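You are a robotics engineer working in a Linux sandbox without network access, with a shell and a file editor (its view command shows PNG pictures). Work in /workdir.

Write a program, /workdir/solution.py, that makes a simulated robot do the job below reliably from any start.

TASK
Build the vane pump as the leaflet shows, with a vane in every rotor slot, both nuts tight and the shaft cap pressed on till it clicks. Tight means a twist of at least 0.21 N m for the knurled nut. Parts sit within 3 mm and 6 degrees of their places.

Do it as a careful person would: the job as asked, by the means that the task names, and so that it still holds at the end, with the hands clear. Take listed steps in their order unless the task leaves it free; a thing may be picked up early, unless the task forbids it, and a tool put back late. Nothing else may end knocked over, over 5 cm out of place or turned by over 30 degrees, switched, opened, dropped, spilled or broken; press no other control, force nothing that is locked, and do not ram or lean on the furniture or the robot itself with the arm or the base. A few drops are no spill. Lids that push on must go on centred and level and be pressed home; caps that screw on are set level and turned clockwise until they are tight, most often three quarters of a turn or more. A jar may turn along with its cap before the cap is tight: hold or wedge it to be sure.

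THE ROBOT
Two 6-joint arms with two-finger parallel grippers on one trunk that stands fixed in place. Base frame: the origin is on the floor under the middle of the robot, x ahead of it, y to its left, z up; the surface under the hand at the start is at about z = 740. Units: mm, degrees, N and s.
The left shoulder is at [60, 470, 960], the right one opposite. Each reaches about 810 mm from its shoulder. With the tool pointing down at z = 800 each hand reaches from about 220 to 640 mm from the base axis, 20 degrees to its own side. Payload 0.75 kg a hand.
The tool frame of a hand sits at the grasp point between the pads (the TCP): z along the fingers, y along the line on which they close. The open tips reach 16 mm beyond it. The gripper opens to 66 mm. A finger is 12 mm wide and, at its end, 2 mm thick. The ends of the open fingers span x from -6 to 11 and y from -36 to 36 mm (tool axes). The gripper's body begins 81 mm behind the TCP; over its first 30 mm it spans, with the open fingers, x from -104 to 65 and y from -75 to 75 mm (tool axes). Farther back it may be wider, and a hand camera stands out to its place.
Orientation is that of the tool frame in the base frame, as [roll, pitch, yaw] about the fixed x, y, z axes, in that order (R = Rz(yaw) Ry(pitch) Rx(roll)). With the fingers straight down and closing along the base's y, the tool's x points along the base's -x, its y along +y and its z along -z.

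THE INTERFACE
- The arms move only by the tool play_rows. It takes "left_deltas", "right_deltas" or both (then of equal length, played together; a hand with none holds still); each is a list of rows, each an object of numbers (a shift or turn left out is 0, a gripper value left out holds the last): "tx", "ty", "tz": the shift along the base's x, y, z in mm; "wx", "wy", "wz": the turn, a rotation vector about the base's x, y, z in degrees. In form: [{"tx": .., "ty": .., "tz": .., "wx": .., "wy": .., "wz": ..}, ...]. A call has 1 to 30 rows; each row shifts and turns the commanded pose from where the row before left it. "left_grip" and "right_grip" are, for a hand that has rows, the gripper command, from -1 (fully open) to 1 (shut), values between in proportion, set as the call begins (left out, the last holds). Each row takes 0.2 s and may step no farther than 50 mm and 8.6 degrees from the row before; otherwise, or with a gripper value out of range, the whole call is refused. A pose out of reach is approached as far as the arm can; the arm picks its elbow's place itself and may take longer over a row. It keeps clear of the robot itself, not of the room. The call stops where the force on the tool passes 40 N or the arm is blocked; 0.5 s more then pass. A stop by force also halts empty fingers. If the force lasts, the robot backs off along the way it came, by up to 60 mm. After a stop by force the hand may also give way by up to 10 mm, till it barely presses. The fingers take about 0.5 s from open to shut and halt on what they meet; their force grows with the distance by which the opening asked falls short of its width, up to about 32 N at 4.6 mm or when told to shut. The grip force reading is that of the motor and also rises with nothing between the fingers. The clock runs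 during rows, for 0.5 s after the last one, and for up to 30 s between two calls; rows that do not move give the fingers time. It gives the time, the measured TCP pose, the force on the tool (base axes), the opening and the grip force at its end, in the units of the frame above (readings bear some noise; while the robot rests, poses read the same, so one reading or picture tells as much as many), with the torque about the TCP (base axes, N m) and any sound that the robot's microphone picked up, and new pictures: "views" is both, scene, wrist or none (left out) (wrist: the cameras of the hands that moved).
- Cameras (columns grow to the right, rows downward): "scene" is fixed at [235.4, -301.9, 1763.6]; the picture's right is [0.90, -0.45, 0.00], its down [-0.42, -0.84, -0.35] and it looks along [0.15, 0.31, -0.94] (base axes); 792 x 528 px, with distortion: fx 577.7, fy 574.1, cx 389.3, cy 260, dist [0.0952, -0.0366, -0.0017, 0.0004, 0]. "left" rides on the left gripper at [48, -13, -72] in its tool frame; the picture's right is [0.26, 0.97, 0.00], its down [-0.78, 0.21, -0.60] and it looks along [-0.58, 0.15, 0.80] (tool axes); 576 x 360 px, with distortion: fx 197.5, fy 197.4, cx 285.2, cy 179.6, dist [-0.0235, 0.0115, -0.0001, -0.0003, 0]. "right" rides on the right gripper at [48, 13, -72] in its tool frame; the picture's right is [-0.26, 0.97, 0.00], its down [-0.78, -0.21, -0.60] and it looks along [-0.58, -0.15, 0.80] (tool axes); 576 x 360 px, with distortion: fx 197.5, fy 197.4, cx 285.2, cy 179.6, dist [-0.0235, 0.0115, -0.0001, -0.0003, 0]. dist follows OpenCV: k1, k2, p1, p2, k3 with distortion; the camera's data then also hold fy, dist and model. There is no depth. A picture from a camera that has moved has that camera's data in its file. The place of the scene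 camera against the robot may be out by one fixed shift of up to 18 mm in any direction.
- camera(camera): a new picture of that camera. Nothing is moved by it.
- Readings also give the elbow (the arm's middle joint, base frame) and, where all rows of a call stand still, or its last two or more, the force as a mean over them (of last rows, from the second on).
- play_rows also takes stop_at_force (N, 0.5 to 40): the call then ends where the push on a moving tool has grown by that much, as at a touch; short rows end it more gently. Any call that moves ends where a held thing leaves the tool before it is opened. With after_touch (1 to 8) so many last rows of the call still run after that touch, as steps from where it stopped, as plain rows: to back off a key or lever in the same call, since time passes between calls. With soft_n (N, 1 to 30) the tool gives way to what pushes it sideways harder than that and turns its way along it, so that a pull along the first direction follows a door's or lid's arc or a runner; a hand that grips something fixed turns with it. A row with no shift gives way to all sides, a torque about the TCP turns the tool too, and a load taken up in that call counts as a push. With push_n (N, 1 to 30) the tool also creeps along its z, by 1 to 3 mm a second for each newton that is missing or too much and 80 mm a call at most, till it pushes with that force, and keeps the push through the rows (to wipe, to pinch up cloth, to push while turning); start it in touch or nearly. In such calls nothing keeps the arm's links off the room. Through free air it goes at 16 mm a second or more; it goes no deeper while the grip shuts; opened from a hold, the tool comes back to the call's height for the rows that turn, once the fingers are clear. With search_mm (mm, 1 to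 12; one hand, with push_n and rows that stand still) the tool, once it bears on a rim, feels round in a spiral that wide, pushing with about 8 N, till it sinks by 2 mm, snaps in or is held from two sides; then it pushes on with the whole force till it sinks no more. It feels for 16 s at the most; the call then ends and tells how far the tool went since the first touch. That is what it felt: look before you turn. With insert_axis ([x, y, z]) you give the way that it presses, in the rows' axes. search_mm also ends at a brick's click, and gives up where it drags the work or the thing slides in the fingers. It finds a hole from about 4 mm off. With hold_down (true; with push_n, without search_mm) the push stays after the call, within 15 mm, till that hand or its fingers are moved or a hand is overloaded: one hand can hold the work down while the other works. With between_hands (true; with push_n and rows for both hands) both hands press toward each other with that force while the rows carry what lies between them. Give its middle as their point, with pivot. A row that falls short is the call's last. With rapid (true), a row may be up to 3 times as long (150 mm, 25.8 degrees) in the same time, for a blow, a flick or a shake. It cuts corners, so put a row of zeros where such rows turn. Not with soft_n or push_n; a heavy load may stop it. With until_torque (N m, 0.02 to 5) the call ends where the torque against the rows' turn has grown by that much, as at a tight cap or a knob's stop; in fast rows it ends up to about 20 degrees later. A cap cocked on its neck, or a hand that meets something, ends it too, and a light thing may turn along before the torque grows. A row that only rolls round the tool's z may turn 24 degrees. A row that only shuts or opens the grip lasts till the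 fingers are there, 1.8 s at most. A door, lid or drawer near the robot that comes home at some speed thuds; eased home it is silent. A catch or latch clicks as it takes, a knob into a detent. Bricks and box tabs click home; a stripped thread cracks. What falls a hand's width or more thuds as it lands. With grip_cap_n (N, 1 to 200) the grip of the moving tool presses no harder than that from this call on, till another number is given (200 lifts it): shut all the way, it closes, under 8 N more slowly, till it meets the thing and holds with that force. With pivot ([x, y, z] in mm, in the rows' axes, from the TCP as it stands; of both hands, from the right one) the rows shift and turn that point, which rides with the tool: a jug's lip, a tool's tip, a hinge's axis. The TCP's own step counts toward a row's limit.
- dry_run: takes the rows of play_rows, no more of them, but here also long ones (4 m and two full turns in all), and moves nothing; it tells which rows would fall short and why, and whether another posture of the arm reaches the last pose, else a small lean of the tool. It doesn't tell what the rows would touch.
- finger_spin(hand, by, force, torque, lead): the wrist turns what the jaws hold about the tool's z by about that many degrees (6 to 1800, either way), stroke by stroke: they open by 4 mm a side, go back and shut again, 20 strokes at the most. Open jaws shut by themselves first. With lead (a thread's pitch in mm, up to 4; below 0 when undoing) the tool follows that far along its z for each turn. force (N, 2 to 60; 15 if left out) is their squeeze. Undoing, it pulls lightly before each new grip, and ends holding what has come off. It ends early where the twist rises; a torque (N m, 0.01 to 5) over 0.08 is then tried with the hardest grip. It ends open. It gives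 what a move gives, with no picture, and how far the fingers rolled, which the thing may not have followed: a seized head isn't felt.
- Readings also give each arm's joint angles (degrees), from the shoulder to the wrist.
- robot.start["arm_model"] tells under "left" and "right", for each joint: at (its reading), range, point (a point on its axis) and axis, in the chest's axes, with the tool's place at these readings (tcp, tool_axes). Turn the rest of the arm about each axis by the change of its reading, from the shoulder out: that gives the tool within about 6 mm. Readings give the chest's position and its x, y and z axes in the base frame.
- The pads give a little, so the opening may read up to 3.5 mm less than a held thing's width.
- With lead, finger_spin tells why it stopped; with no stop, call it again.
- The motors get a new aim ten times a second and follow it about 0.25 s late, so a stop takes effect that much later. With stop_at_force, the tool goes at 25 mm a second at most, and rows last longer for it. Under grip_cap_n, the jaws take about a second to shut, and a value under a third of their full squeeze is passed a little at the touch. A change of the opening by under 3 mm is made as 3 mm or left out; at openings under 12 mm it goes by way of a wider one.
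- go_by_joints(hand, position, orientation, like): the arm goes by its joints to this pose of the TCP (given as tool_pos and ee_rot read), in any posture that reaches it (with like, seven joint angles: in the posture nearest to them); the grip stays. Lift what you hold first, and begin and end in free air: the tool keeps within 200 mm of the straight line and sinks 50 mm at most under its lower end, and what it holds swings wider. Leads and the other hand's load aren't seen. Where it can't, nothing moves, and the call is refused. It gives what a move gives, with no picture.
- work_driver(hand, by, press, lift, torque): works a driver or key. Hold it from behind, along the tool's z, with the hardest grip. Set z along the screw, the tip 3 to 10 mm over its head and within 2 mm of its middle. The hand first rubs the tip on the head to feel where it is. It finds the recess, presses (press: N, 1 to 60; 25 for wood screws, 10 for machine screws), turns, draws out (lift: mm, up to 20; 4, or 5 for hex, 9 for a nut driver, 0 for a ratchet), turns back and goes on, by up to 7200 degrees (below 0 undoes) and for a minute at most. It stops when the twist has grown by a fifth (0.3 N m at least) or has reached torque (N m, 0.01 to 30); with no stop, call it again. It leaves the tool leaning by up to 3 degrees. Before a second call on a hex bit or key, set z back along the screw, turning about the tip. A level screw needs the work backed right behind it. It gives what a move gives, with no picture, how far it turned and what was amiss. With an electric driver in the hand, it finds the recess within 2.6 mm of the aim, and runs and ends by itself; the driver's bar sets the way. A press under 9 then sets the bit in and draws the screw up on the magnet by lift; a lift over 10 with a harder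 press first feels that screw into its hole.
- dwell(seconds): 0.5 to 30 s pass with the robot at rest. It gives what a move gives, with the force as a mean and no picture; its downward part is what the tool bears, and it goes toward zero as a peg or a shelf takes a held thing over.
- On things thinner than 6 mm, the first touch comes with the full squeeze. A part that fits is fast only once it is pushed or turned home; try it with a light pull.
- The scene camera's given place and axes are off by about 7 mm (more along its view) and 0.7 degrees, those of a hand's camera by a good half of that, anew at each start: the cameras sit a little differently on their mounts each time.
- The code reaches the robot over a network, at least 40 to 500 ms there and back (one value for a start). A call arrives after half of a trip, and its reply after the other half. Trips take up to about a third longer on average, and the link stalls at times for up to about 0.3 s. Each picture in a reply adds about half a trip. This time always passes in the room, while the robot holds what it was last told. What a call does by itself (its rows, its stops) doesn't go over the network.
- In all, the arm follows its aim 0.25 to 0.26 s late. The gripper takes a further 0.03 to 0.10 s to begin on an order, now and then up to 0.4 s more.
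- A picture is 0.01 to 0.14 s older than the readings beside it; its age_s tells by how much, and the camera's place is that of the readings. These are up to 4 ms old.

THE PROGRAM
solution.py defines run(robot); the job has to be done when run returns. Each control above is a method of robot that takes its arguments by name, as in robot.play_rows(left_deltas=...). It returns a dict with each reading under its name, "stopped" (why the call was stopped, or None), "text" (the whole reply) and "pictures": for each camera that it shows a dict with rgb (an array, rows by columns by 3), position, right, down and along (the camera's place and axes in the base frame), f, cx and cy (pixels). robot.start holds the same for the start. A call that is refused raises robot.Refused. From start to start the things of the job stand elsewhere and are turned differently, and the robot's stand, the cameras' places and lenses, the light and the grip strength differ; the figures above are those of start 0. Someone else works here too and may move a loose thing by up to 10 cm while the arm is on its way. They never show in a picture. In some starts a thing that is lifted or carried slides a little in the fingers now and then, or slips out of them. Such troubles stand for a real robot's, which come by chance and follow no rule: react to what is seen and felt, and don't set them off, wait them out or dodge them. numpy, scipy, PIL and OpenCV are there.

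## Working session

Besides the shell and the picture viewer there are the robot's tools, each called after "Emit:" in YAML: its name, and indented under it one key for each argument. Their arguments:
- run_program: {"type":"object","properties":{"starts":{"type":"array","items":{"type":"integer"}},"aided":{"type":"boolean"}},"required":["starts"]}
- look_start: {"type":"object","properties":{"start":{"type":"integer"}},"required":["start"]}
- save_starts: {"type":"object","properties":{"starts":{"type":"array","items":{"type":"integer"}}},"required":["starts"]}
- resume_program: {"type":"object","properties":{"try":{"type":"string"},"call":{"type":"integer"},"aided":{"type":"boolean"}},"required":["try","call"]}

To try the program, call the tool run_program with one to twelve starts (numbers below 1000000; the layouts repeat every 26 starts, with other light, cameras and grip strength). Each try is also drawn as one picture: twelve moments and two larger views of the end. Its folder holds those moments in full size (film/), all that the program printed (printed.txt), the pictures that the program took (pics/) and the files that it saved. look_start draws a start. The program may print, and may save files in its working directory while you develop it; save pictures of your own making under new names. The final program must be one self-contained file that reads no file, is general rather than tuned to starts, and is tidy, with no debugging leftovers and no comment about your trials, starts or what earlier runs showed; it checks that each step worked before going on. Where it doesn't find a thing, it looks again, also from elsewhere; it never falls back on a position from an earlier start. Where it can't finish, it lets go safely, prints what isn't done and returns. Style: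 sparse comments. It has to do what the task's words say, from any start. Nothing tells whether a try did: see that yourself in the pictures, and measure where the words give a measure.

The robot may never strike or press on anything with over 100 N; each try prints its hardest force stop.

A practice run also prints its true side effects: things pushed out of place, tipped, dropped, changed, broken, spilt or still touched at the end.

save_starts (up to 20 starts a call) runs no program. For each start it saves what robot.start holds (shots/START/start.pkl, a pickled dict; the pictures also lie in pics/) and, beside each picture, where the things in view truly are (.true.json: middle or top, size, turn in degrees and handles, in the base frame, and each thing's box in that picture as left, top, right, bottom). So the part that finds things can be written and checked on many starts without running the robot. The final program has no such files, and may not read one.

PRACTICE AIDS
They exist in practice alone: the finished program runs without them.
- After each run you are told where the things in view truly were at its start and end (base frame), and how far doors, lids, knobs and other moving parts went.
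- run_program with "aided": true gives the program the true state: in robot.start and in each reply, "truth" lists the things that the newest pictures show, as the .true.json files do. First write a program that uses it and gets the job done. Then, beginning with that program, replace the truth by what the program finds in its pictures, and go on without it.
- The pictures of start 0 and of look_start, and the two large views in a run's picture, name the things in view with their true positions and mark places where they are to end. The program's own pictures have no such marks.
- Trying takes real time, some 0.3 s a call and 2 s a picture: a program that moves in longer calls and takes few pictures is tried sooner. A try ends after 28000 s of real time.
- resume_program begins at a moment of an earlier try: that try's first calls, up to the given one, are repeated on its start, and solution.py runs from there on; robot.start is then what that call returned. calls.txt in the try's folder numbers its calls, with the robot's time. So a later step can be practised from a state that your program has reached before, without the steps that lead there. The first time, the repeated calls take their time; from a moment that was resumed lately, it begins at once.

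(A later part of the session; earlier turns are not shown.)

```bash
cd /workdir; cat src/f_world.py src/g_arm.py
```

```text
# ---------------------------------------------------------------- what is known, and how well

STATES = 204
FLOOR = np.diag([0.1, 0.1, 0.1, 0.15, 0.15, 0.15]) ** 2
JOINT_ERROR = np.array([0.8, 1.0, 1.0, 2.0, 2.0, 2.5])
JOINT_PLAY = np.array([0.25, 0.35, 0.35, 0.7, 0.7, 0.7])


class Node:
    """A pose under a parent; its error has six entries in the world's covariance."""

    def __init__(self, world, parent=None, M=np.eye(4), sigma=np.zeros(6)):
        self.world, self.index = world, world.claim(self)
        self.put(parent, M, sigma)

    def put(self, parent, M, sigma):
        self.parent, self.M = parent, M
        self.world.P[self.index] = self.world.P[:, self.index] = 0
        self.doubt(sigma)

    def doubt(self, sigma):
        sigma = np.asarray(sigma, float)
        self.world.P[self.index, self.index] += sigma if sigma.ndim == 2 else np.diag(sigma ** 2)

    def pose(self):
        return self.parent.pose() @ self.M if self.parent else self.M

    def slope(self):
        J = self.parent.slope() if self.parent else np.zeros((6, STATES))
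        J[:, self.index] += adjoint(self.pose())
        return J

    def correct(self, dx):
        self.M = self.M @ nudge(dx[self.index])


class Hand:
    """A tool frame: the joints as read, plus a lasting error and a play that changes as they move."""

    def __init__(self, world, name):
        self.world, self.name, self.parent = world, name, None
        self.index, self.play_index = world.claim(self), world.claim()
        self.q, self.offset, self.play = None, np.zeros(6), np.zeros(6)
        self.opening = OPEN
        world.P[self.index, self.index] = np.diag(JOINT_ERROR ** 2)
        world.P[self.play_index, self.play_index] = np.diag(JOINT_PLAY ** 2)
        self.camera = Node(world, self, CAMERA[name], (2.5, 3.2, 5.5, 0.35, 0.35, 0.35))

    def read(self, q, opening):
        if self.q is not None:
            step = np.abs(q - self.q)
            self.forget(np.where(step > 0.05, step, 0).clip(0, 1.5) / 40 + norm(step) / 70)
        self.q, self.opening = q, opening

    def forget(self, amount):
        keep, P, i = np.exp(-amount * np.ones(6)), self.world.P, self.play_index
        self.play *= keep
        P[i] *= keep[:, None]
        P[:, i] *= keep
        P[i, i] += np.diag(JOINT_PLAY ** 2 * (1 - keep ** 2))

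    def error(self):
        return self.offset + self.play

    def joints(self):
        return self.q + self.error()

    def pose(self):
        return forward(self.name, self.joints())

    def slope(self):
        J = np.zeros((6, STATES))
        J[:, self.index] = J[:, self.play_index] = jacobian(self.name, self.joints(), np.zeros(3))
        return J

    def correct(self, dx):
        self.offset += dx[self.index]
        self.play += dx[self.play_index]

    def shape(self):
        return hand_shape(round(self.opening))


class Thing(Node):
    def __init__(self, world, kind):
        super().__init__(world)
        self.kind, self.known, self.fitted = kind, False, False
        self.score = self.size = 0.0
        world.things.append(self)

    def put(self, parent, M, sigma):
        super().put(parent, M, sigma)
        self.known = True

    def root(self):
        return self.parent.root() if isinstance(self.parent, Thing) else self

    def middle(self):
        return xf(self.pose(), self.kind.middle)

    def solids(self, M=np.eye(4)):
        M = M @ self.pose()
        return [s.at(M) for s in self.kind.shape.solids]


class World:
    """Poses of hands, cameras and things, kept in one Kalman filter that is fed with edges."""

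    def __init__(self):
        self.P, self.nodes, self.used, self.things = np.zeros((STATES, STATES)), [], 0, []
        self.hands = {name: Hand(self, name) for name in SIDES}
        self.scene = Node(self)

    def claim(self, node=None):
        self.nodes += [node] if node else []
        self.used += 6
        return slice(self.used - 6, self.used)

    def known(self):
        return [t for t in self.things if t.known]

    def correct(self, dx):
        for node in self.nodes:
            node.correct(dx)

    def relative(self, camera, node):
        """The node's pose in the camera's frame, and its slope by the state in the node's own axes."""
        pose = node.pose()
        return inv(camera.pose()) @ pose, adjoint(inv(pose)) @ (node.slope() - camera.slope())

    def screens(self, camera):
        """Solids in the camera's frame, by their owner."""
        back = inv(camera.pose())
        out = {t: t.solids(back) for t in self.known()}
        for hand in self.hands.values():
            solids, M = hand.shape().solids, back @ hand.pose()
            out[hand] = [s.at(M, 0.9) for s in solids[:4]] if camera.parent is hand else [s.at(M, 1.5) for s in solids]
        return out

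    def sights(self, view, camera, things):
        screens, back = self.screens(camera), inv(camera.pose())
        out = {}
        for t in things:
            M = back @ t.pose()
            if view.shows(xf(M, t.kind.shape.skin[::3])).any():
                sight = Sight.of(view, t.kind.shape, M, [s for o, solids in screens.items() if o is not t for s in solids])
                if len(sight.P) >= 4:
                    out[t] = sight
        return out

    def absorb(self, camera, lead, M, sights):
        """Takes in the edges of the sights, starting with lead at pose M in the camera."""
        now, A = self.relative(camera, lead)
        total = self.P @ A.T @ np.linalg.solve(A @ self.P @ A.T + FLOOR * 0.1, local_delta(now, M))
        self.correct(total)
        sights = sights()
        if not sights:
            self.correct(-total)
            return sights
        for spread in (1.6, 1.3, 1.0, 1.0):
            rows, pulls = [], []
            for node, sight in sights.items():
                M, A = self.relative(camera, node)
                H, g = sight.terms(M, spread)
                soften = np.linalg.inv(np.eye(6) + H @ FLOOR)
                rows.append((A, soften @ H @ A))
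                pulls.append(soften @ g)
            A, HA = (np.vstack(part) for part in zip(*rows))
            gain = np.linalg.solve(np.eye(len(A)) + A @ self.P @ HA.T, A @ self.P).T
            dx = gain @ (np.concatenate(pulls) + HA @ total) - total
            self.correct(dx)
            total += dx
        self.P -= gain @ HA @ self.P
        self.P = (self.P + self.P.T) / 2
        return sights

    def observe(self, view, camera, group, least=0.4, start=None):
        """Fits a group of things that lie firmly together. None: not in view; False: not borne out."""
        lead = group[0]
        M, A = self.relative(camera, lead)
        if start is None:
            sights = self.sights(view, camera, group)
            if sum(s.size for s in sights.values()) < 7:
                return None
            inner = {t: inv(lead.pose()) @ t.pose() for t in sights}
            whole = Sight(view, np.vstack([xf(inner[t], s.P) for t, s in sights.items()]),
                          np.vstack([s.D @ inner[t][:3, :3].T for t, s in sights.items()]),
                          np.concatenate([s.weight for s in sights.values()]))
            start, score = whole.search(M, A @ self.P @ A.T + FLOOR)
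            if score < least:
                return False
        for t, sight in self.absorb(camera, lead, start, lambda: self.sights(view, camera, group)).items():
            score = sight.score(self.relative(camera, t)[0])
            t.score = (t.score * t.size + score * sight.size) / (t.size + sight.size)
            t.size += sight.size
        return True

    def group(self, lead):
        return [lead] + [t for t in self.known() if t is not lead and t.root() is lead]

    def calibrate(self, picture, hand):
        """Finds where a hand's camera sits from the outline of its fingers."""
        view, shape = View(picture, (62, 110)), hand_shape(round(hand.opening, 1))
        view.faint = 5.0
        M, A = self.relative(hand.camera, hand)
        keep = view.shows(xf(M, shape.P))
        sight = Sight(view, shape.P[keep], shape.D[keep], np.ones(keep.sum()))
        cov = A @ self.P @ A.T
        wide = min(max(2 * sight.blur(M, cov), 2), 14)
        poses = [sight.settle(M, M, cov, np.geomspace(spread, 1.2, 14)) for spread in (wide, wide / 2)]
        M = max(poses + [sight.search(M, cov)[0]], key=sight.score)
        if sight.score(M) < 0.68:
            return False
        self.absorb(hand.camera, hand, M, lambda: {hand: sight})
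        return True

    def colour_score(self, view, camera, kind, pose, screens):
        C = xf(inv(camera.pose()) @ pose, kind.spots)
        C = C[view.shows(C) & ~hidden(screens, np.zeros(3), C)]
        return view.sample(view.likeness(kind.colour), C).mean() if len(C) >= 0.25 * len(kind.spots) else 0.0

    def candidates(self, view, camera, kind, rest, area, count):
        """Poses, turned about the vertical from rest, where the picture has the kind's colour: (value, pose)."""
        spots, skin = xf(rest, kind.spots), xf(rest, kind.shape.skin)
        level = spots[:, 2].min() if kind is LEAFLET else spots[:, 2].mean()
        spots = spots[np.abs(spots[:, 2] - level) < 30, :2]
        step = float(np.clip(kind.radius / 14, 1.5, 5))
        pad = norm(skin[:, :2], axis=1).max() + 14
        x, y = np.meshgrid(np.arange(area[0] - pad, area[1] + pad, step), np.arange(area[2] - pad, area[3] + pad, step))
        points, eye = np.stack([x, y, 0 * x + level], -1), camera.pose()[:3, 3]
        C = xf(inv(camera.pose()), points)
        like = np.where(view.shows(C), view.sample(view.likeness(kind.colour), C), 0.25).astype(np.float32)
        lit = like > 0.3
        behind = C[lit] * (eye[2] - TABLE) / (eye[2] - level)
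        taken = [s for o, solids in self.screens(camera).items() if getattr(o, 'kind', 0) not in (BOARD, TRAY) for s in solids]
        like[lit] *= 1 - 0.6 * hidden(taken, np.zeros(3), behind)
        like = cv2.GaussianBlur(like, (0, 0), 1.0)
        rim = np.array([(skin[np.argmax(skin @ d)] + 11 * d)[:2] for d in FACES[:16]])
        if kind is LEAFLET:
            rim = np.r_[spots - (22, 0), [(4, -222), (4, 222)] * 2]
        period = kind.period if tilt_of(rest) < 10 or tilt_of(rest) > 170 else 360
        yaws = np.arange(-30, 31, 5) if kind is LEAFLET else np.arange(0, period, 10 if kind.radius > 80 else 15) - 180
        best, best_yaw, n = np.full(like.shape, -1, np.float32), np.zeros(like.shape), int(pad / step) + 4
        for yaw in yaws if len(yaws) else [0]:
            kernel = np.zeros((2 * n + 1,) * 2, np.float32)
            for P, weight in ((spots, 1), (rim, -0.7)):
                u, v = (P @ rz(yaw)[:2, :2].T / step + n + 0.5).astype(int).T
                np.add.at(kernel, (v, u), weight / len(P))
            value = cv2.filter2D(like, -1, kernel)
            best_yaw[value > best] = yaw
            best = np.maximum(best, value)
        inside = (x > area[0]) & (x < area[1]) & (y > area[2]) & (y < area[3])
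        v, u = np.nonzero((best >= cv2.dilate(best, np.ones((9, 9)))) & inside & (best > 0.16))
        return [(best[v[i], u[i]], flat(x[v[i], u[i]], y[v[i], u[i]], 0, best_yaw[v[i], u[i]]) @ rest)
                for i in np.argsort(-best[v, u])[:count]]

    def find(self, view, camera, kind, rests, area, lean, count=6):
        """Looks for a thing within area: (score, pose, the level pose that it was sought from) or None.

        rests are the ways it may lie; lean is the spread of its height and of its tilt."""
        back, eye = inv(camera.pose()), camera.pose()[:3, 3]
        screens = [s for o, solids in self.screens(camera).items() if getattr(o, 'kind', 0) is not BOARD for s in solids]
        found = []
        for rest in rests:
            for value, pose in self.candidates(view, camera, kind, rest, area, count):
                ray = (pose[:3, 3] - eye) / (pose[2, 3] - eye[2])
                cov = np.diag([3.5, 3.5, 0, lean[1], lean[1], 6 if kind.period or tilt_of(rest) > 10 else 0]) ** 2
                cov[:3, :3] += np.outer(ray, ray) * lean[0] ** 2
                back_turn = adjoint(frame(R=pose[:3, :3].T))
                cov, M = back_turn @ cov @ back_turn.T, back @ pose
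                sight = Sight.of(view, kind.shape, M, screens, 160)
                if len(sight.P) < 6:
                    continue
                prior, M = M, sight.search(M, cov)[0]
                sight = Sight.of(view, kind.shape, M, screens)
                if len(sight.P) < 6:
                    continue
                M = sight.settle(M, prior, cov, (1.5, 1.2, 1.0))
                share = min(sight.size / max(Sight.of(view, kind.shape, M, (), 100).size, 1) * 1.4, 1)
                colour = self.colour_score(view, camera, kind, camera.pose() @ M, screens)
                score = sight.score(M) * np.sqrt(colour * share * min(value + 0.45, 1))
                found.append((score, camera.pose() @ M, pose))
        return max(found, key=lambda f: f[0], default=None)

    def enter(self, view, camera, thing, found, lean):
        """Enters a thing where find saw it."""
        _, pose, level = found
        spin = heading((pose[:3, :3] @ level[:3, :3].T)[:, 0])
        level = frame((*pose[:2, 3], level[2, 3]), rz(spin) @ level[:3, :3])
        thing.put(None, level, lying_doubt(level, 30, *lean, 15 if thing.kind.period or tilt_of(level) > 10 else 0))
        self.observe(view, camera, [thing], start=inv(camera.pose()) @ pose)


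def lying_doubt(pose, across, height, tilt, yaw):
    """Covariance in a pose's own axes from spreads in the room's axes."""
    A = adjoint(frame(R=pose[:3, :3].T))
    return A @ np.diag([across, across, height, tilt, tilt, yaw]) ** 2 @ A.T


# ---------------------------------------------------------------- moving a soft arm

ROW_KEYS = ('tx', 'ty', 'tz', 'wx', 'wy', 'wz')
JOINT_PACE = np.array([3.6, 3.6, 4.5, 7.5, 6.5, 7.5])
GIVE = np.array([0.0, 0.5, 0.26, 1.0, 1.0, 0.0])


class Trouble(Exception):
    """A step did not work out."""


class Arm:
    """Aims each joint beyond its goal by its droop and its friction band, both learnt as it moves."""

    def __init__(self, cell, name):
        self.cell, self.name, self.hand = cell, name, cell.world.hands[name]
        self.command = self.aim = None
        self.load, self.weight, self.asked = None, 0.0, OPEN
        self.lag = np.array([[0, -0.6, -0.3, 0, 0, 0], [0.1, 0.95, 0.35, 0.1, 0.1, 0.1]]).T
        self.lag_cov = np.array([np.diag([0.8, d]) ** 2 for d in (0.05, 0.2, 0.1, 0.08, 0.08, 0.08)])

    def pose(self):
        return self.hand.pose()

    def take(self, reply):
        R = Rotation.from_euler('xyz', reply[self.name + '_ee_rot'], degrees=True).as_matrix()
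        self.reading = frame(reply[self.name + '_tool_pos'], R)
        q = inverse(self.name, self.reading)
        if np.isnan(q).any():
            q = np.array(reply[self.name + '_joint angles'], float)[[0, 1, 3, 4, 5, 6]]
        self.hand.read(q, reply[self.name + '_opening'])

    def jump(self, goal):
        """Goes to a pose by the robot's own planner, which also makes the commanded pose known."""
        q = inverse(self.name, goal)
        euler = Rotation.from_matrix(goal[:3, :3]).as_euler('xyz', degrees=True)
        reply = self.cell.take(self.cell.robot.go_by_joints(
            hand=self.name, position=goal[:3, 3].tolist(), orientation=euler.tolist(), like=np.insert(q, 2, 0).tolist()))
        self.command, self.aim = (self.reading, self.hand.q) if reply['stopped'] else (goal, q)

    def droop(self, q, force=None):
        """Aim minus angle at which the joints rest, with force pushing the tool."""
        force = -UP * self.weight if force is None else force - UP * self.weight
        point = xf(forward(self.name, q), PINCH)
        return self.lag[:, 0] - GIVE * (force @ jacobian(self.name, q, point)[:3]) / DEG / 1000

    def play(self, aims, **options):
        rows, at = [], self.command
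        for aim in aims:
            goal = forward(self.name, aim)
            d = delta(at, goal)
            n = int(max(norm(d[:3]) / 49, norm(d[3:]) / 8.5)) + 1
            rows += [dict(zip(ROW_KEYS, (d / n).tolist()))] * n
            at = goal
        for i in range(0, len(rows), 30):
            reply = self.cell.take(self.cell.robot.play_rows(**{self.name + '_deltas': rows[i:i + 30]}, **options))
            if reply['stopped']:
                self.command, self.aim = self.reading, self.hand.q
                return reply
        self.command, self.aim = at, aims[-1]
        return reply

    def follow(self, path, free=True, **options):
        """Moves through true joint angles; a move that meets nothing (free) teaches the lag."""
        start, band = self.hand.q, self.lag[:, 1]
        rest = start + self.droop(start)
        at, aim, way, run, aims = start, np.clip(self.aim, rest - band, rest + band), np.zeros(6), np.zeros(6), []
        for q in np.array(path) - self.hand.error():
            moves = np.abs(q - at) > 0.03
            run = np.where(moves, np.abs(q - at) + run * (np.sign(q - at) == way), run)
            way = np.where(moves, np.sign(q - at), way)
            if not aims and np.abs(rest + way * band - aim)[moves].max(initial=0) > 0.3:
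                aims.append(np.where(moves, rest + 0.8 * way * band, aim))
            aim, at = np.where(moves, q + self.droop(q) + way * band, aim), np.where(moves, q, at)
            aims.append(aim)
        reply = self.play(aims, **options)
        miss = at - self.hand.q
        self.lag_cov[:, 0, 0] += 0.0004 + (0.01 * norm(at - start)) ** 2
        if free and not reply['stopped'] and np.abs(miss).max() < 3.5:
            for j in np.flatnonzero((run > 0.5) | ((self.hand.q - start) * way > 0.1)):
                H, P = np.array([1, way[j]]), self.lag_cov[j]
                gain = P @ H / (H @ P @ H + 0.12 ** 2)
                self.lag[j] += gain * miss[j]
                P -= np.outer(gain, H @ P)
            self.lag[:, 1] = self.lag[:, 1].clip(0, (0.5, 1.8, 0.9, 0.6, 0.6, 0.6))
        return reply

    def straight(self, goal, step=20.0, start=None):
        """Joint angles along the straight way to goal, or None where the arm can't follow it."""
        start = self.pose() if start is None else start
        d = delta(start, goal)
        n = int(max(norm(d[:3]) / step, norm(d[3:]) / 5)) + 1
        path = inverse(self.name, np.array([moved(start, d * k / n) for k in range(n + 1)]))
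        with np.errstate(invalid='ignore'):
            fine = (path[1:] > LOWEST - (0, 0, 9, 3, 4, 3)).all() and (path[1:] < HIGHEST + 2).all()
        return path[1:] if fine and np.abs(np.diff(path, axis=0)).max() < 40 else None

    def line(self, goal, step=20.0, free=True, **options):
        path = self.straight(goal, step)
        if path is None:
            raise Trouble(f'the {self.name} hand cannot reach where it has to go')
        return self.follow(path, free, **options)

    def trim(self, goal, point=PINCH, across=0.5, height=1.0, tries=3):
        """Brings a point of the tool to where goal has it, with the lighter joints as far as they will do."""
        for _ in range(tries):
            pose, q = self.pose(), self.hand.joints()
            d = np.r_[xf(goal, point) - xf(pose, point), delta(pose, goal)[3:]]
            if norm(d[:2]) < across and abs(d[2]) < height and norm(d[3:]) < 1.5:
                return True
            J = jacobian(self.name, q, xf(pose, point))
            weights = np.array([8, 8, 4 * across / height, 1, 1, 1])
            for first in (3, 2):
                dq = np.zeros(6)
                A = J[:, first:] * weights[:, None]
                dq[first:] = np.linalg.solve(A.T @ A + np.eye(6 - first) * 0.3, A.T @ (d * weights))
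                left = d - J @ dq
                if norm(left[:2]) < 0.5 * across and abs(left[2]) < 0.8 * height and norm(left[3:]) < 1.3:
                    self.follow([q + dq])
                    break
            else:
                self.line(goal, 6)
        return False

    def grip(self, opening, rows=3, **options):
        self.asked = opening
        reply = self.cell.take(self.cell.robot.play_rows(
            **{self.name + '_deltas': [{}] * rows, self.name + '_grip': float(np.clip(1 - opening / 33, -1, 1))}, **options))
        if reply['stopped']:
            self.command, self.aim = self.reading, self.hand.q
        return self.hand.opening
```

```bash
cd /workdir; cat src/h_plan.py src/i_cell.py; cat my/hooks.py my/x_cal.py my/build.sh my/dev.py my/tools.py
```

```text
# ---------------------------------------------------------------- clearance, ways and grips

FAR = 30.0
TILTS = np.arange(-55, 56, 5)


class Body:
    """Solids and skin points of several shapes in one frame."""

    def __init__(self, placed=(), grow=0.0):
        self.solids = [s.at(M, grow) for shape, M in placed for s in shape.solids]
        self.skin = np.vstack([np.zeros((0, 3))] + [xf(M, shape.skin) for shape, M in placed])
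        self.grow = np.full(len(self.skin), grow)

    def __add__(self, other):
        both = Body()
        both.solids, both.skin = self.solids + other.solids, np.vstack([self.skin, other.skin])
        both.grow = np.r_[self.grow, other.grow]
        return both

    def clearance(self, poses, room):
        """How near this body comes to the table or to room, at each pose; FAR at the most."""
        R, p = poses[:, :3, :3], poses[:, :3, 3]
        skin = self.skin @ R.transpose(0, 2, 1) + p[:, None]
        gap = np.minimum(skin[..., 2].min(1) - TABLE, FAR)
        low, high = skin.min((0, 1)) - FAR - 15, skin.max((0, 1)) + FAR + 15
        keep = ((room.skin > low) & (room.skin < high)).all(1)
        points, grow = room.skin[keep], room.grow[keep]
        for s in self.solids:
            i, j = np.nonzero(cdist(R @ s.centre + p, points) < s.radius + FAR)
            np.minimum.at(gap, i, s.distance(np.einsum('nk,nkj->nj', points[j] - p[i], R[i])) - grow[j])
        flat_skin = skin.reshape(-1, 3)
        for s in room.solids:
            if norm(np.clip(s.centre, low, high) - s.centre) < s.radius:
                i = np.flatnonzero(cdist(flat_skin, s.centre[None])[:, 0] < s.radius + FAR)
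                np.minimum.at(gap, i // len(self.skin), s.distance(flat_skin[i]))
        return gap


def things_body(things):
    return Body([(t.kind.shape, t.pose()) for t in things])


def hand_body(opening, load=None, at=np.eye(4), grow=0.0):
    return Body([(hand_shape(round(opening)), at)] + ([(load.kind.shape, at @ load.M)] if load else []), grow)


def arm_body(arm, pose=None):
    """A hand with its load and forearm, and a margin, as something for the other hand to keep clear of."""
    pose = arm.pose() if pose is None else pose
    _, _, points = chain(arm.name, np.nan_to_num(inverse(arm.name, pose)))
    forearm = Shape().hull([p + c for p in points[2:4] for c in grid(*[(-36, 36)] * 3)])
    return hand_body(arm.hand.opening, arm.load, pose, 12) + Body([(forearm, np.eye(4))], 12)


def crowding(gap, least, ample):
    return np.where(gap < least, np.inf, np.maximum(1 - (gap - least) / (ample - least), 0) ** 2)


def grip_poses(kind, azimuths=None):
    """The ways to grip a kind of thing, as tool poses in its frame, by azimuth and tilt."""
    azimuths = np.arange(0, 360, kind.period or 10) if azimuths is None else azimuths
    poses = np.array([[tool((0, 0, 0), a, t) for t in TILTS] for a in azimuths])
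    lowest = (poses[..., 2, :3] @ np.array([(8.1, 0, 16.3), (-1.8, 0, 16.3)]).T).min(-1)
    poses[..., :3, 3] = -poses[..., :3, :3] @ PINCH
    poses[..., 2, 3] = kind.grip_height - lowest
    return poses


def wide_for(kind):
    return min(kind.width + 18, OPEN)


def loose_for(kind):
    return min(max(kind.width + 9, 14), OPEN)


def pose_costs(hand, poses, opening, room, rise, least=1.5):
    """How awkward it is to work at each tool pose, and at rise above it."""
    shape, poses = poses.shape[:-2], poses.reshape(-1, 4, 4)
    above = poses + frame(UP * rise) - np.eye(4)
    q, q_above = inverse(hand, poses), inverse(hand, above)
    cost = np.maximum(strain(q), strain(q_above)) + 0.25 * (poses[:, 2, 2] + 1)
    cost += 0.1 * (np.nan_to_num(q[:, 5]) / 90) ** 2 + np.where(np.abs(q - q_above).max(1) < 60, 0, np.inf)
    if room is not None:
        i = np.flatnonzero(cost < np.inf)
        if len(i):
            tips = hand_body(opening)
            gap = tips.clearance(poses[i] + frame(UP * 2) - np.eye(4), room)
            cost[i] += 1.5 * crowding(gap, least, 4) + 0.3 * crowding(tips.clearance(above[i], room), least, 15)
    return cost.reshape(shape)


def joint_path(corners, pace=1.0):
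    path = []
    for a, b in zip(corners, corners[1:]):
        n = int(np.max(np.abs(b - a) / JOINT_PACE / pace)) + 1
        path += [a + (b - a) * (k + 1) / n for k in range(n)]
    return path


def find_way(arm, goal, room):
    """Corners, in joint angles, of a clear way to goal; None if there is none."""
    a, b = arm.hand.joints(), inverse(arm.name, goal)
    if np.isnan(b).any():
        return None
    body = hand_body(max(arm.hand.opening, arm.asked), arm.load)
    ends = body.clearance(np.array([arm.pose(), goal]), room)

    def lifted(q, height, back=0):
        pose = forward(arm.name, q)
        inward = (shoulder(arm.name) - pose[:3, 3]) * (1, 1, 0)
        for more in (0, 15, 40):
            up = inverse(arm.name, shifted(pose, UP * height + inward / norm(inward) * (back + more)))
            if strain(up) < np.inf and np.abs(up - q).max() < 70:
                return up
        return q - (0, height / 10, 0, 0, 0, 0)

    home = inverse(arm.name, home_pose(arm.name))
    ways = [[a, b]]
    for height, back in ((25, 0), (55, 0), (40, 50), (90, 0), (90, 60), (140, 20), (60, 120), (160, 100)):
        up_a, up_b = lifted(a, height, back), lifted(b, height, back)
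        ways += [[a, up_a, b], [a, up_b, b], [a, up_a, up_b, b]]
    for height in (30, 70, 130):
        ways += [[a, lifted(a, height), home, lifted(b, height), b]]
    best = (-5.0, None)
    for corners in sorted(ways, key=lambda w: len(joint_path(w))):
        poses = np.array([forward(arm.name, q) for q in [a] + joint_path(corners, 0.4)])
        went = np.r_[0, np.cumsum(norm(np.diff(poses[:, :3, 3], axis=0), axis=1))]
        need = np.minimum(np.minimum(ends[0] + 0.2 * went, ends[1] + 0.2 * (went[-1] - went)) - 1, 20)
        spare = (body.clearance(poses, room) - need).min()
        if spare > 0:
            return corners
        best = max(best, (spare, corners), key=lambda c: c[0])
    return best[1]


def home_pose(hand):
    return tool((300, 400 * SIDES[hand], 1000), -15 * SIDES[hand], -5)


def viewpoints(hand, target, distances, elevations, aims=(11, 24)):
    """Tool poses from which the hand's camera has target clear of its fingers."""
    poses = []
    for azimuth, elevation, aim, distance in itertools.product(range(0, 360, 15), elevations, aims, distances):
        pose = tool((0, 0, 0), azimuth, 90 - elevation - aim)
        eye = target - rz(azimuth) @ ry(elevation) @ (distance, 0, 0)
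        poses.append(shifted(pose, eye - xf(pose, CAMERA[hand][:3, 3])))
    return np.array(poses)


# ---------------------------------------------------------------- the robot in its room

TABLE_AREA = (225, 790, -600, 640)
LEANS = {RING: (9, 9), COVER: (9, 9), NUT: (2, 3), CAP: (2, 3)}
FIRM = (0.3, 0.15)
IN_PLACE = (0.2, 0.2, 0.05, 0.3, 0.3, 0.5)


class Cell:
    def __init__(self, robot):
        self.robot, self.world = robot, World()
        self.arms = {name: Arm(self, name) for name in SIDES}
        self.take(robot.start)
        self.base, self.tray, self.board, self.leaflet, self.ring, self.cover, self.cap, *self.nuts = (
            Thing(self.world, kind) for kind in (BASE, TRAY, BOARD, LEAFLET, RING, COVER, CAP, NUT, NUT))
        *self.pins, self.shaft, self.rotor = (Thing(self.world, kind) for kind, _ in TRAY_PLACES[:4])
        self.vanes = [Thing(self.world, VANE) for _ in range(6)]
        self.bronze, self.steel = (Thing(self.world, kind) for kind, _ in BOARD_PLACES)
        self.views = {}

    def take(self, reply):
        for arm in self.arms.values():
            arm.take(reply)
        return reply

    def other(self, arm):
        return self.arms['left' if arm.name == 'right' else 'right']

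    def room(self, *without):
        held = [arm.load for arm in self.arms.values()]
        return things_body([t for t in self.world.known() if t not in without and t not in held])

    def snap(self, *arms):
        reply = self.take(self.robot.play_rows(views='wrist', **{arm.name + '_deltas': [{}] for arm in arms}))
        return {arm: reply['pictures'].get(arm.name) or self.robot.camera(camera=arm.name)['pictures'][arm.name]
                for arm in arms}

    def look(self, *arms, skip=()):
        """Takes pictures with the hands' cameras and fits what lies near: {group's lead: borne out}."""
        seen = {}
        for t in self.world.things:
            t.score = t.size = 0.0
        for arm, picture in self.snap(*arms).items():
            self.views[arm] = View(picture)
        for arm in arms:
            self.fit_view(arm, seen, skip)
        return seen

    def fit_view(self, arm, seen, skip=()):
        view, camera = self.views[arm], arm.hand.camera
        eye = camera.pose()[:3, 3]
        leads = [t for t in self.world.known() if t.root() is t and t is not self.leaflet and t not in skip]
        looms = {t: t.kind.radius / norm(t.middle() - eye) for t in leads if norm(t.middle() - eye) < 300 + t.kind.radius}
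        for lead in sorted(looms, key=lambda t: (t.parent is not None, -looms[t])):
            group = [t for t in self.world.group(lead) if t not in skip]
            result = self.world.observe(view, camera, group)
            if result is not None:
                seen[lead] = seen.get(lead, False) or result

    def travel(self, arm, goal, pace=1.0):
        """Takes a hand to goal by a clear way, sending the other one home if it is in that way."""
        other = self.other(arm)
        for last in (False, True):
            body = arm_body(other)
            free = hand_body(max(arm.hand.opening, arm.asked), arm.load).clearance(goal[None], body)[0] > 2
            corners = find_way(arm, goal, self.room() + body) if free else None
            if corners is not None:
                arm.follow(joint_path(corners, pace))
                if norm(delta(arm.pose(), goal)[:3]) > 30:
                    raise Trouble(f'the {arm.name} hand was held up on its way')
                return
            corners = None if last else find_way(other, home_pose(other.name), self.room() + arm_body(arm))
            if corners is None:
                raise Trouble(f'the {arm.name} hand finds no clear way')
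            other.follow(joint_path(corners))

    def calibrate(self, arm):
        done = 0
        for opening in (OPEN, 22, 44, 56, 32):
            arm.grip(opening, 4)
            done += self.world.calibrate(self.snap(arm)[arm], arm.hand)
            if done == 2:
                break
        arm.grip(OPEN)
        if not done:
            raise Trouble(f'the {arm.name} camera does not show its fingers')

    def seek(self, view, camera, thing, area=TABLE_AREA, least=0.5):
        kind = thing.kind
        lean = LEANS.get(kind, FIRM)
        level = BODY_TOP if kind is BASE else TABLE + 7 * (kind in (RING, COVER))
        found = self.world.find(view, camera, kind, [flat(z=level)], area, lean)
        if not found or found[0] < least:
            return False
        if kind in (BASE, BOARD, TRAY) and yaw_of(found[1]) > 0:
            found = (found[0], found[1] @ flat(yaw=180), found[2] @ flat(yaw=180))
        self.world.enter(view, camera, thing, found, lean)
        contents = {TRAY: zip(self.pins + [self.shaft, self.rotor] + self.vanes, TRAY_PLACES),
                    BOARD: zip((self.bronze, self.steel), BOARD_PLACES)}
        for part, (_, M) in contents.get(kind, ()):
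            part.put(thing, M, IN_PLACE)
        return True

    def survey(self):
        for name, arm in self.arms.items():
            arm.jump(tool((230, 640 * SIDES[name], 1020), 42 * SIDES[name], -10))
        view = View(self.robot.camera(camera='scene')['pictures']['scene'])
        self.world.scene.put(None, view.pose, (12, 12, 13, 0.6, 0.6, 0.6))
        self.seek(view, self.world.scene, self.leaflet, (560, 900, -350, 350), 0.4)
        for thing in (self.tray, self.base, self.board, self.cover, self.ring, self.cap, *self.nuts):
            self.seek(view, self.world.scene, thing, least=0.55 if thing.kind in LEANS else 0.4)
        for arm in self.arms.values():
            arm.follow(joint_path([arm.hand.joints(), inverse(arm.name, home_pose(arm.name))]))
            self.calibrate(arm)


# dev instrumentation, appended after the sources
exec(open('/workdir/my/tools.py').read())
import traceback,copy
LOG=open('log.txt','w',buffering=1)
def log(*a): print('%6.1f'%NOW[0],*a,file=LOG)
NOW=[0.];CALLS=[0];LOOKS=[0];TRUTH=[None];MOVES=[];T0=time.process_time()
class Spy:
    def __init__(s,robot): s._r=robot;s.start=robot.start;s.Refused=robot.Refused
    def __getattr__(s,name):
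        f=getattr(s._r,name)
        def call(**k):
            r=f(**k);CALLS[0]+=1;NOW[0]=r.get('time',NOW[0])
            if r.get('truth'): TRUTH[0]=r['truth']
            if r.get('stopped'): log('STOPPED',name,r['stopped'])
            for l in r.get('text','').split('\n'):
                if any(w in l.lower() for w in ('sound','heard','click','thud','crack','slip','left the tool','microphone')): log('TEXT',l[:200])
            return r
        return call
_follow=Arm.follow
def follow(s,path,free=True,**o):
    q0=s.hand.q.copy();a0=s.aim.copy();err=s.hand.error().copy();lag=s.lag.copy();r=_follow(s,path,free,**o)
    goal=forward(s.name,np.array(path[-1]));d=delta(goal,forward(s.name,s.hand.q+err))
    MOVES.append((s.name,free,s.weight,q0,a0,np.array(path)-err,s.aim.copy(),s.hand.q.copy(),lag,r['stopped']))
    log(' move',s.name[0],len(path),'' if free else 'c','to',goal[:3,3].round(0),'miss',d.round(1),'F',np.round(r[s.name+'_force'],0))
    return r
Arm.follow=follow
_grip=Arm.grip
def grip(s,w,*a,**k):
    p=s.pose();r=_grip(s,w,*a,**k);log(' grip',s.name[0],w,'->',r,'moved',delta(p,s.pose()).round(1));return r
Arm.grip=grip
_snap=Cell.snap
def snap(c,*arms):
    r=_snap(c,*arms);c._pics=r;return r
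Cell.snap=snap
def nm(t): return t.kind.name.split()[-1 if t.kind in (PIN,BASE,RING) else 0][:6]
def draw(c,arm,name,text=''):
    v=c.views[arm];w=c.world;cam=arm.hand.camera
    S=w.sights(v,cam,[t for t in w.known() if t is not c.leaflet])
    im=overlay(v,[si.project(w.relative(cam,t)[0])[0] for t,si in S.items()],size=1152,centre=v.size/2,half=288,dot=3,gamma=.75)[216:936]
    cv2.putText(im,name+' '+text,(4,20),0,.7,(0,0,0),4);cv2.putText(im,name+' '+text,(4,20),0,.7,(255,255,255),1)
    os.makedirs('ov',exist_ok=True);cv2.imwrite(f'ov/{name}.jpg',im[:,:,::-1],[1,88])
def state(c):
    r,v,p=c.robot,c.views,getattr(c,'_pics',None);c.robot,c.views,c._pics=None,{},None
    try: return dumps(c)
    finally: c.robot,c.views,c._pics=r,v,p
import io
class _P(pickle.Pickler):
    def persistent_id(s,o):
        if isinstance(o,Kind): return 'K'+o.name
        if isinstance(o,type) and o.__name__ in globals() and globals()[o.__name__] is o and o.__name__ not in ('Rotation',): return 'C'+o.__name__
    def reducer_override(s,o):
        if type(o).__name__ in globals() and globals()[type(o).__name__] is type(o) and not isinstance(o,(type,Kind)) and hasattr(o,'__dict__'): return (object.__new__,(type(o),),o.__dict__)
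        return NotImplemented
class _U(pickle.Unpickler):
    def persistent_load(s,i):
        return globals()[i[1:]] if i[0]=='C' else [k for k in globals().values() if isinstance(k,Kind) and k.name==i[1:]][0]
def dumps(o):
    f=io.BytesIO();_P(f).dump(o);return f.getvalue()
def loads(b): return _U(io.BytesIO(b)).load()
_fit=Cell.fit_view
def fit_view(c,arm,seen,*a,**k):
    if not getattr(c,'_fresh',0): return _fit(c,arm,seen,*a,**k)
    p=arm.pose();r=_fit(c,arm,seen,*a,**k)
    c._note.append(f'{arm.name[0]} shift {delta(p,arm.pose()).round(1)}');return r
Cell.fit_view=fit_view
_look=Cell.look
def look(c,*arms,**k):
    LOOKS[0]+=1;n=LOOKS[0];c._note=[];c._fresh=0;st=state(c);c._fresh=1;t0=time.process_time()
    seen=_look(c,*arms,**k);c._fresh=0
    os.makedirs('st',exist_ok=True)
    pickle.dump((st,{a.name:({**p,'rgb':cv2.imencode('.png',p['rgb'])[1]},a.hand.q,a.hand.opening) for a,p in c._pics.items()},TRUTH[0]),open(f'st/{n:03d}.pkl','wb'))
    log('look',n,'%.1fs'%(time.process_time()-t0),'; '.join(c._note),' '.join('%s:%.2f/%d'%(nm(t),t.score,t.size) for t in c.world.things if t.size),'FAILED '+','.join(nm(t) for t in seen if not seen[t]) if not all(seen.values()) else '')
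    for a in arms:
        if a.load: log('   held',nm(a.load),a.load.M[:3,3].round(1),'tilt %.1f'%tilt_of(a.load.pose()),'in base',local_delta(c.base.pose(),a.load.pose()).round(1))
        draw(c,a,f'{n:03d}{a.name[0]}')
    return seen
Cell.look=look
def mark(c,name):
    os.makedirs('ck',exist_ok=True);pickle.dump((state(c),CALLS[0],LOOKS[0]),open(f'ck/{name}.pkl','wb'));log('=== checkpoint',name,'call',CALLS[0],'cpu %.0f'%(time.process_time()-T0))
    pickle.dump(MOVES,open('moves.pkl','wb'))
def restore(path,robot):
    st,CALLS[0],LOOKS[0]=pickle.load(open(path,'rb'));c=loads(st);c.robot=robot;return c
def run(robot):
    c=Cell(Spy(robot));c.survey();mark(c,'survey')
    log([ (nm(t),t.middle().round()) for t in c.world.known() if t.root() is t])
    rng=np.random.default_rng(0)
    for arm in c.arms.values():
        log(arm.name,'mount',local_delta(CAMERA[arm.name],arm.hand.camera.M))
        for target,n in ((c.base,12),(c.tray if arm.name=='right' else c.board,5)):
            V=viewpoints(arm.name,target.middle()+UP*5,(150,190,230),(30,45,60,75,90))
            V=V[strain(inverse(arm.name,V))<1];V=V[hand_body(66).clearance(V,c.room())>25]
            for k in range(n):
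                G=V[rng.integers(len(V))]
                try: c.travel(arm,G)
                except Trouble as e: log(e);continue
                c.look(arm);log('   q',arm.hand.q.round(0),'err',arm.hand.error())
                if k==0 and target is c.base:
                    for j in (0,1,2,3,4,5):
                        for d in (1.2,-1.2):
                            arm.follow([arm.hand.joints()+np.eye(6)[j]*d]);c.look(arm)
                    for d in ((3,0,0),(0,3,0),(0,0,3),(-2,-2,-2),(1,0,0),(0,-1,0)):
                        log('trim',d,arm.trim(shifted(arm.pose(),d),across=.4,height=.8))
        c.travel(arm,home_pose(arm.name))
    mark(c,'end')
#!/bin/bash
# build.sh [experiment file]: dev build with hooks; no argument: the clean program
cd /workdir
if [ -z "$1" ]; then cat src/*.py > solution.py; else cat src/*.py my/hooks.py "$1" > solution.py; fi
python -c "import ast;ast.parse(open('/workdir/solution.py').read())"
import glob,pickle,json,sys,time,os
for _f in sorted(glob.glob('/workdir/src/*.py')): exec(compile(open(_f).read(),_f,'exec'))
exec(open('/workdir/my/tools.py').read())
import glob,pickle,json,sys,time,os
np.set_printoptions(precision=2,suppress=True,linewidth=200)
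def save(name,ims,cols=1):
    h=max(i.shape[0] for i in ims);w=max(i.shape[1] for i in ims)
    ims=[cv2.copyMakeBorder(np.ascontiguousarray(i),0,h-i.shape[0],0,w-i.shape[1],0) for i in ims]
    while len(ims)%cols: ims.append(np.zeros_like(ims[0]))
    cv2.imwrite(name,np.vstack([np.hstack(ims[i:i+cols]) for i in range(0,len(ims),cols)])[:,:,::-1])
def overlay(v,sets,size=480,centre=None,half=None,flip=True,text='',gamma=.8,dot=4):
    allp=np.vstack([s for s in sets if len(s)]+[np.zeros((0,2))])
    if centre is None: centre=(allp.max(0)+allp.min(0))/2 if len(allp) else v.size/2
    if half is None: half=max((allp.max(0)-allp.min(0)).max()/2+10,25) if len(allp) else 280
    sc=size/2/half*(-1 if flip else 1)
    A=np.array([[sc,0,size/2-sc*centre[0]],[0,sc,size/2-sc*centre[1]]])
    im=cv2.warpAffine((255*(v.rgb/255.)**gamma).astype(np.uint8),A,(size,size),flags=cv2.INTER_CUBIC)
    for s,col in zip(sets,[(255,0,255),(255,255,0),(0,255,255),(255,0,0),(255,128,0)]*9):
        for u in s: cv2.circle(im,tuple(((A@[u[0],u[1],1])*4).round().clip(-9999,19999).astype(int).tolist()),dot,col,-1,cv2.LINE_AA,2)
    for k,t in enumerate(text.split('\n')):
        cv2.putText(im,t,(3,14+15*k),0,.45,(0,0,0),3);cv2.putText(im,t,(3,14+15*k),0,.45,(255,255,255),1)
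    return im
def rect(v,M,z,ext=(-60,60,-40,40),sc=8,gamma=.8):
    x,y=np.meshgrid(np.arange(ext[0],ext[1],1/sc),np.arange(ext[3],ext[2],-1/sc))
    uv=v.pixels(xf(M,np.stack([x,y,x*0+z],-1))).astype(np.float32)
    im=cv2.remap((255*(v.rgb/255.)**gamma).astype(np.uint8),uv[...,0],uv[...,1],cv2.INTER_CUBIC)
    for X in range(int(np.ceil(ext[0]/10)*10),ext[1],10):
        for Y in range(int(np.ceil(ext[2]/10)*10),ext[3],10):
            cv2.circle(im,(int((X-ext[0])*sc),int((ext[3]-Y)*sc)),3 if X==Y==0 else 1,(255,0,0),-1)
    return im
def loadpic(path):
    p=json.load(open(path+'.json'));p['rgb']=cv2.imread(path+'.png')[:,:,::-1].copy();return p
def total(VM,shape,sp=.7):
    t=0;w=0
    for v,M,*scr in VM:
        s=Sight.of(v,shape,M,*scr,most=900)
        if len(s.P)>5: t+=s.score(M,sp)*s.size;w+=s.size
    return t/w
def bundle(VM,make,p,steps,iters=3,cov=np.eye(6)*100):
    for it in range(iters):
        for k,st in steps.items():
            st=st/(1+it*.7);c=p[k];xs=np.arange(-3,4)*st
            sc=[total(VM,make(**{**p,k:c+x})) for x in xs]
            p[k]=round(float(c+xs[int(np.argmax(sc))]),2)
        if cov is not None:
            sh=make(**p);VM[:]=[(v,Sight.of(v,sh,M,*scr,most=900).settle(M,M,cov,(2,1.5,1.2,1,1)),*scr) for v,M,*scr in VM]
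        print(round(total(VM,make(**p)),3),p,flush=True)
    return p
def truth(s):
    out={}
    for f in glob.glob(f'/workdir/shots/{s%26}/pics/*.true.json'):
        d=json.load(open(f));d=d if isinstance(d,list) else d.get('things',d)
        for t in d: out[(t['name'],tuple(t['centre']))]=t
    return list(out.values())
```

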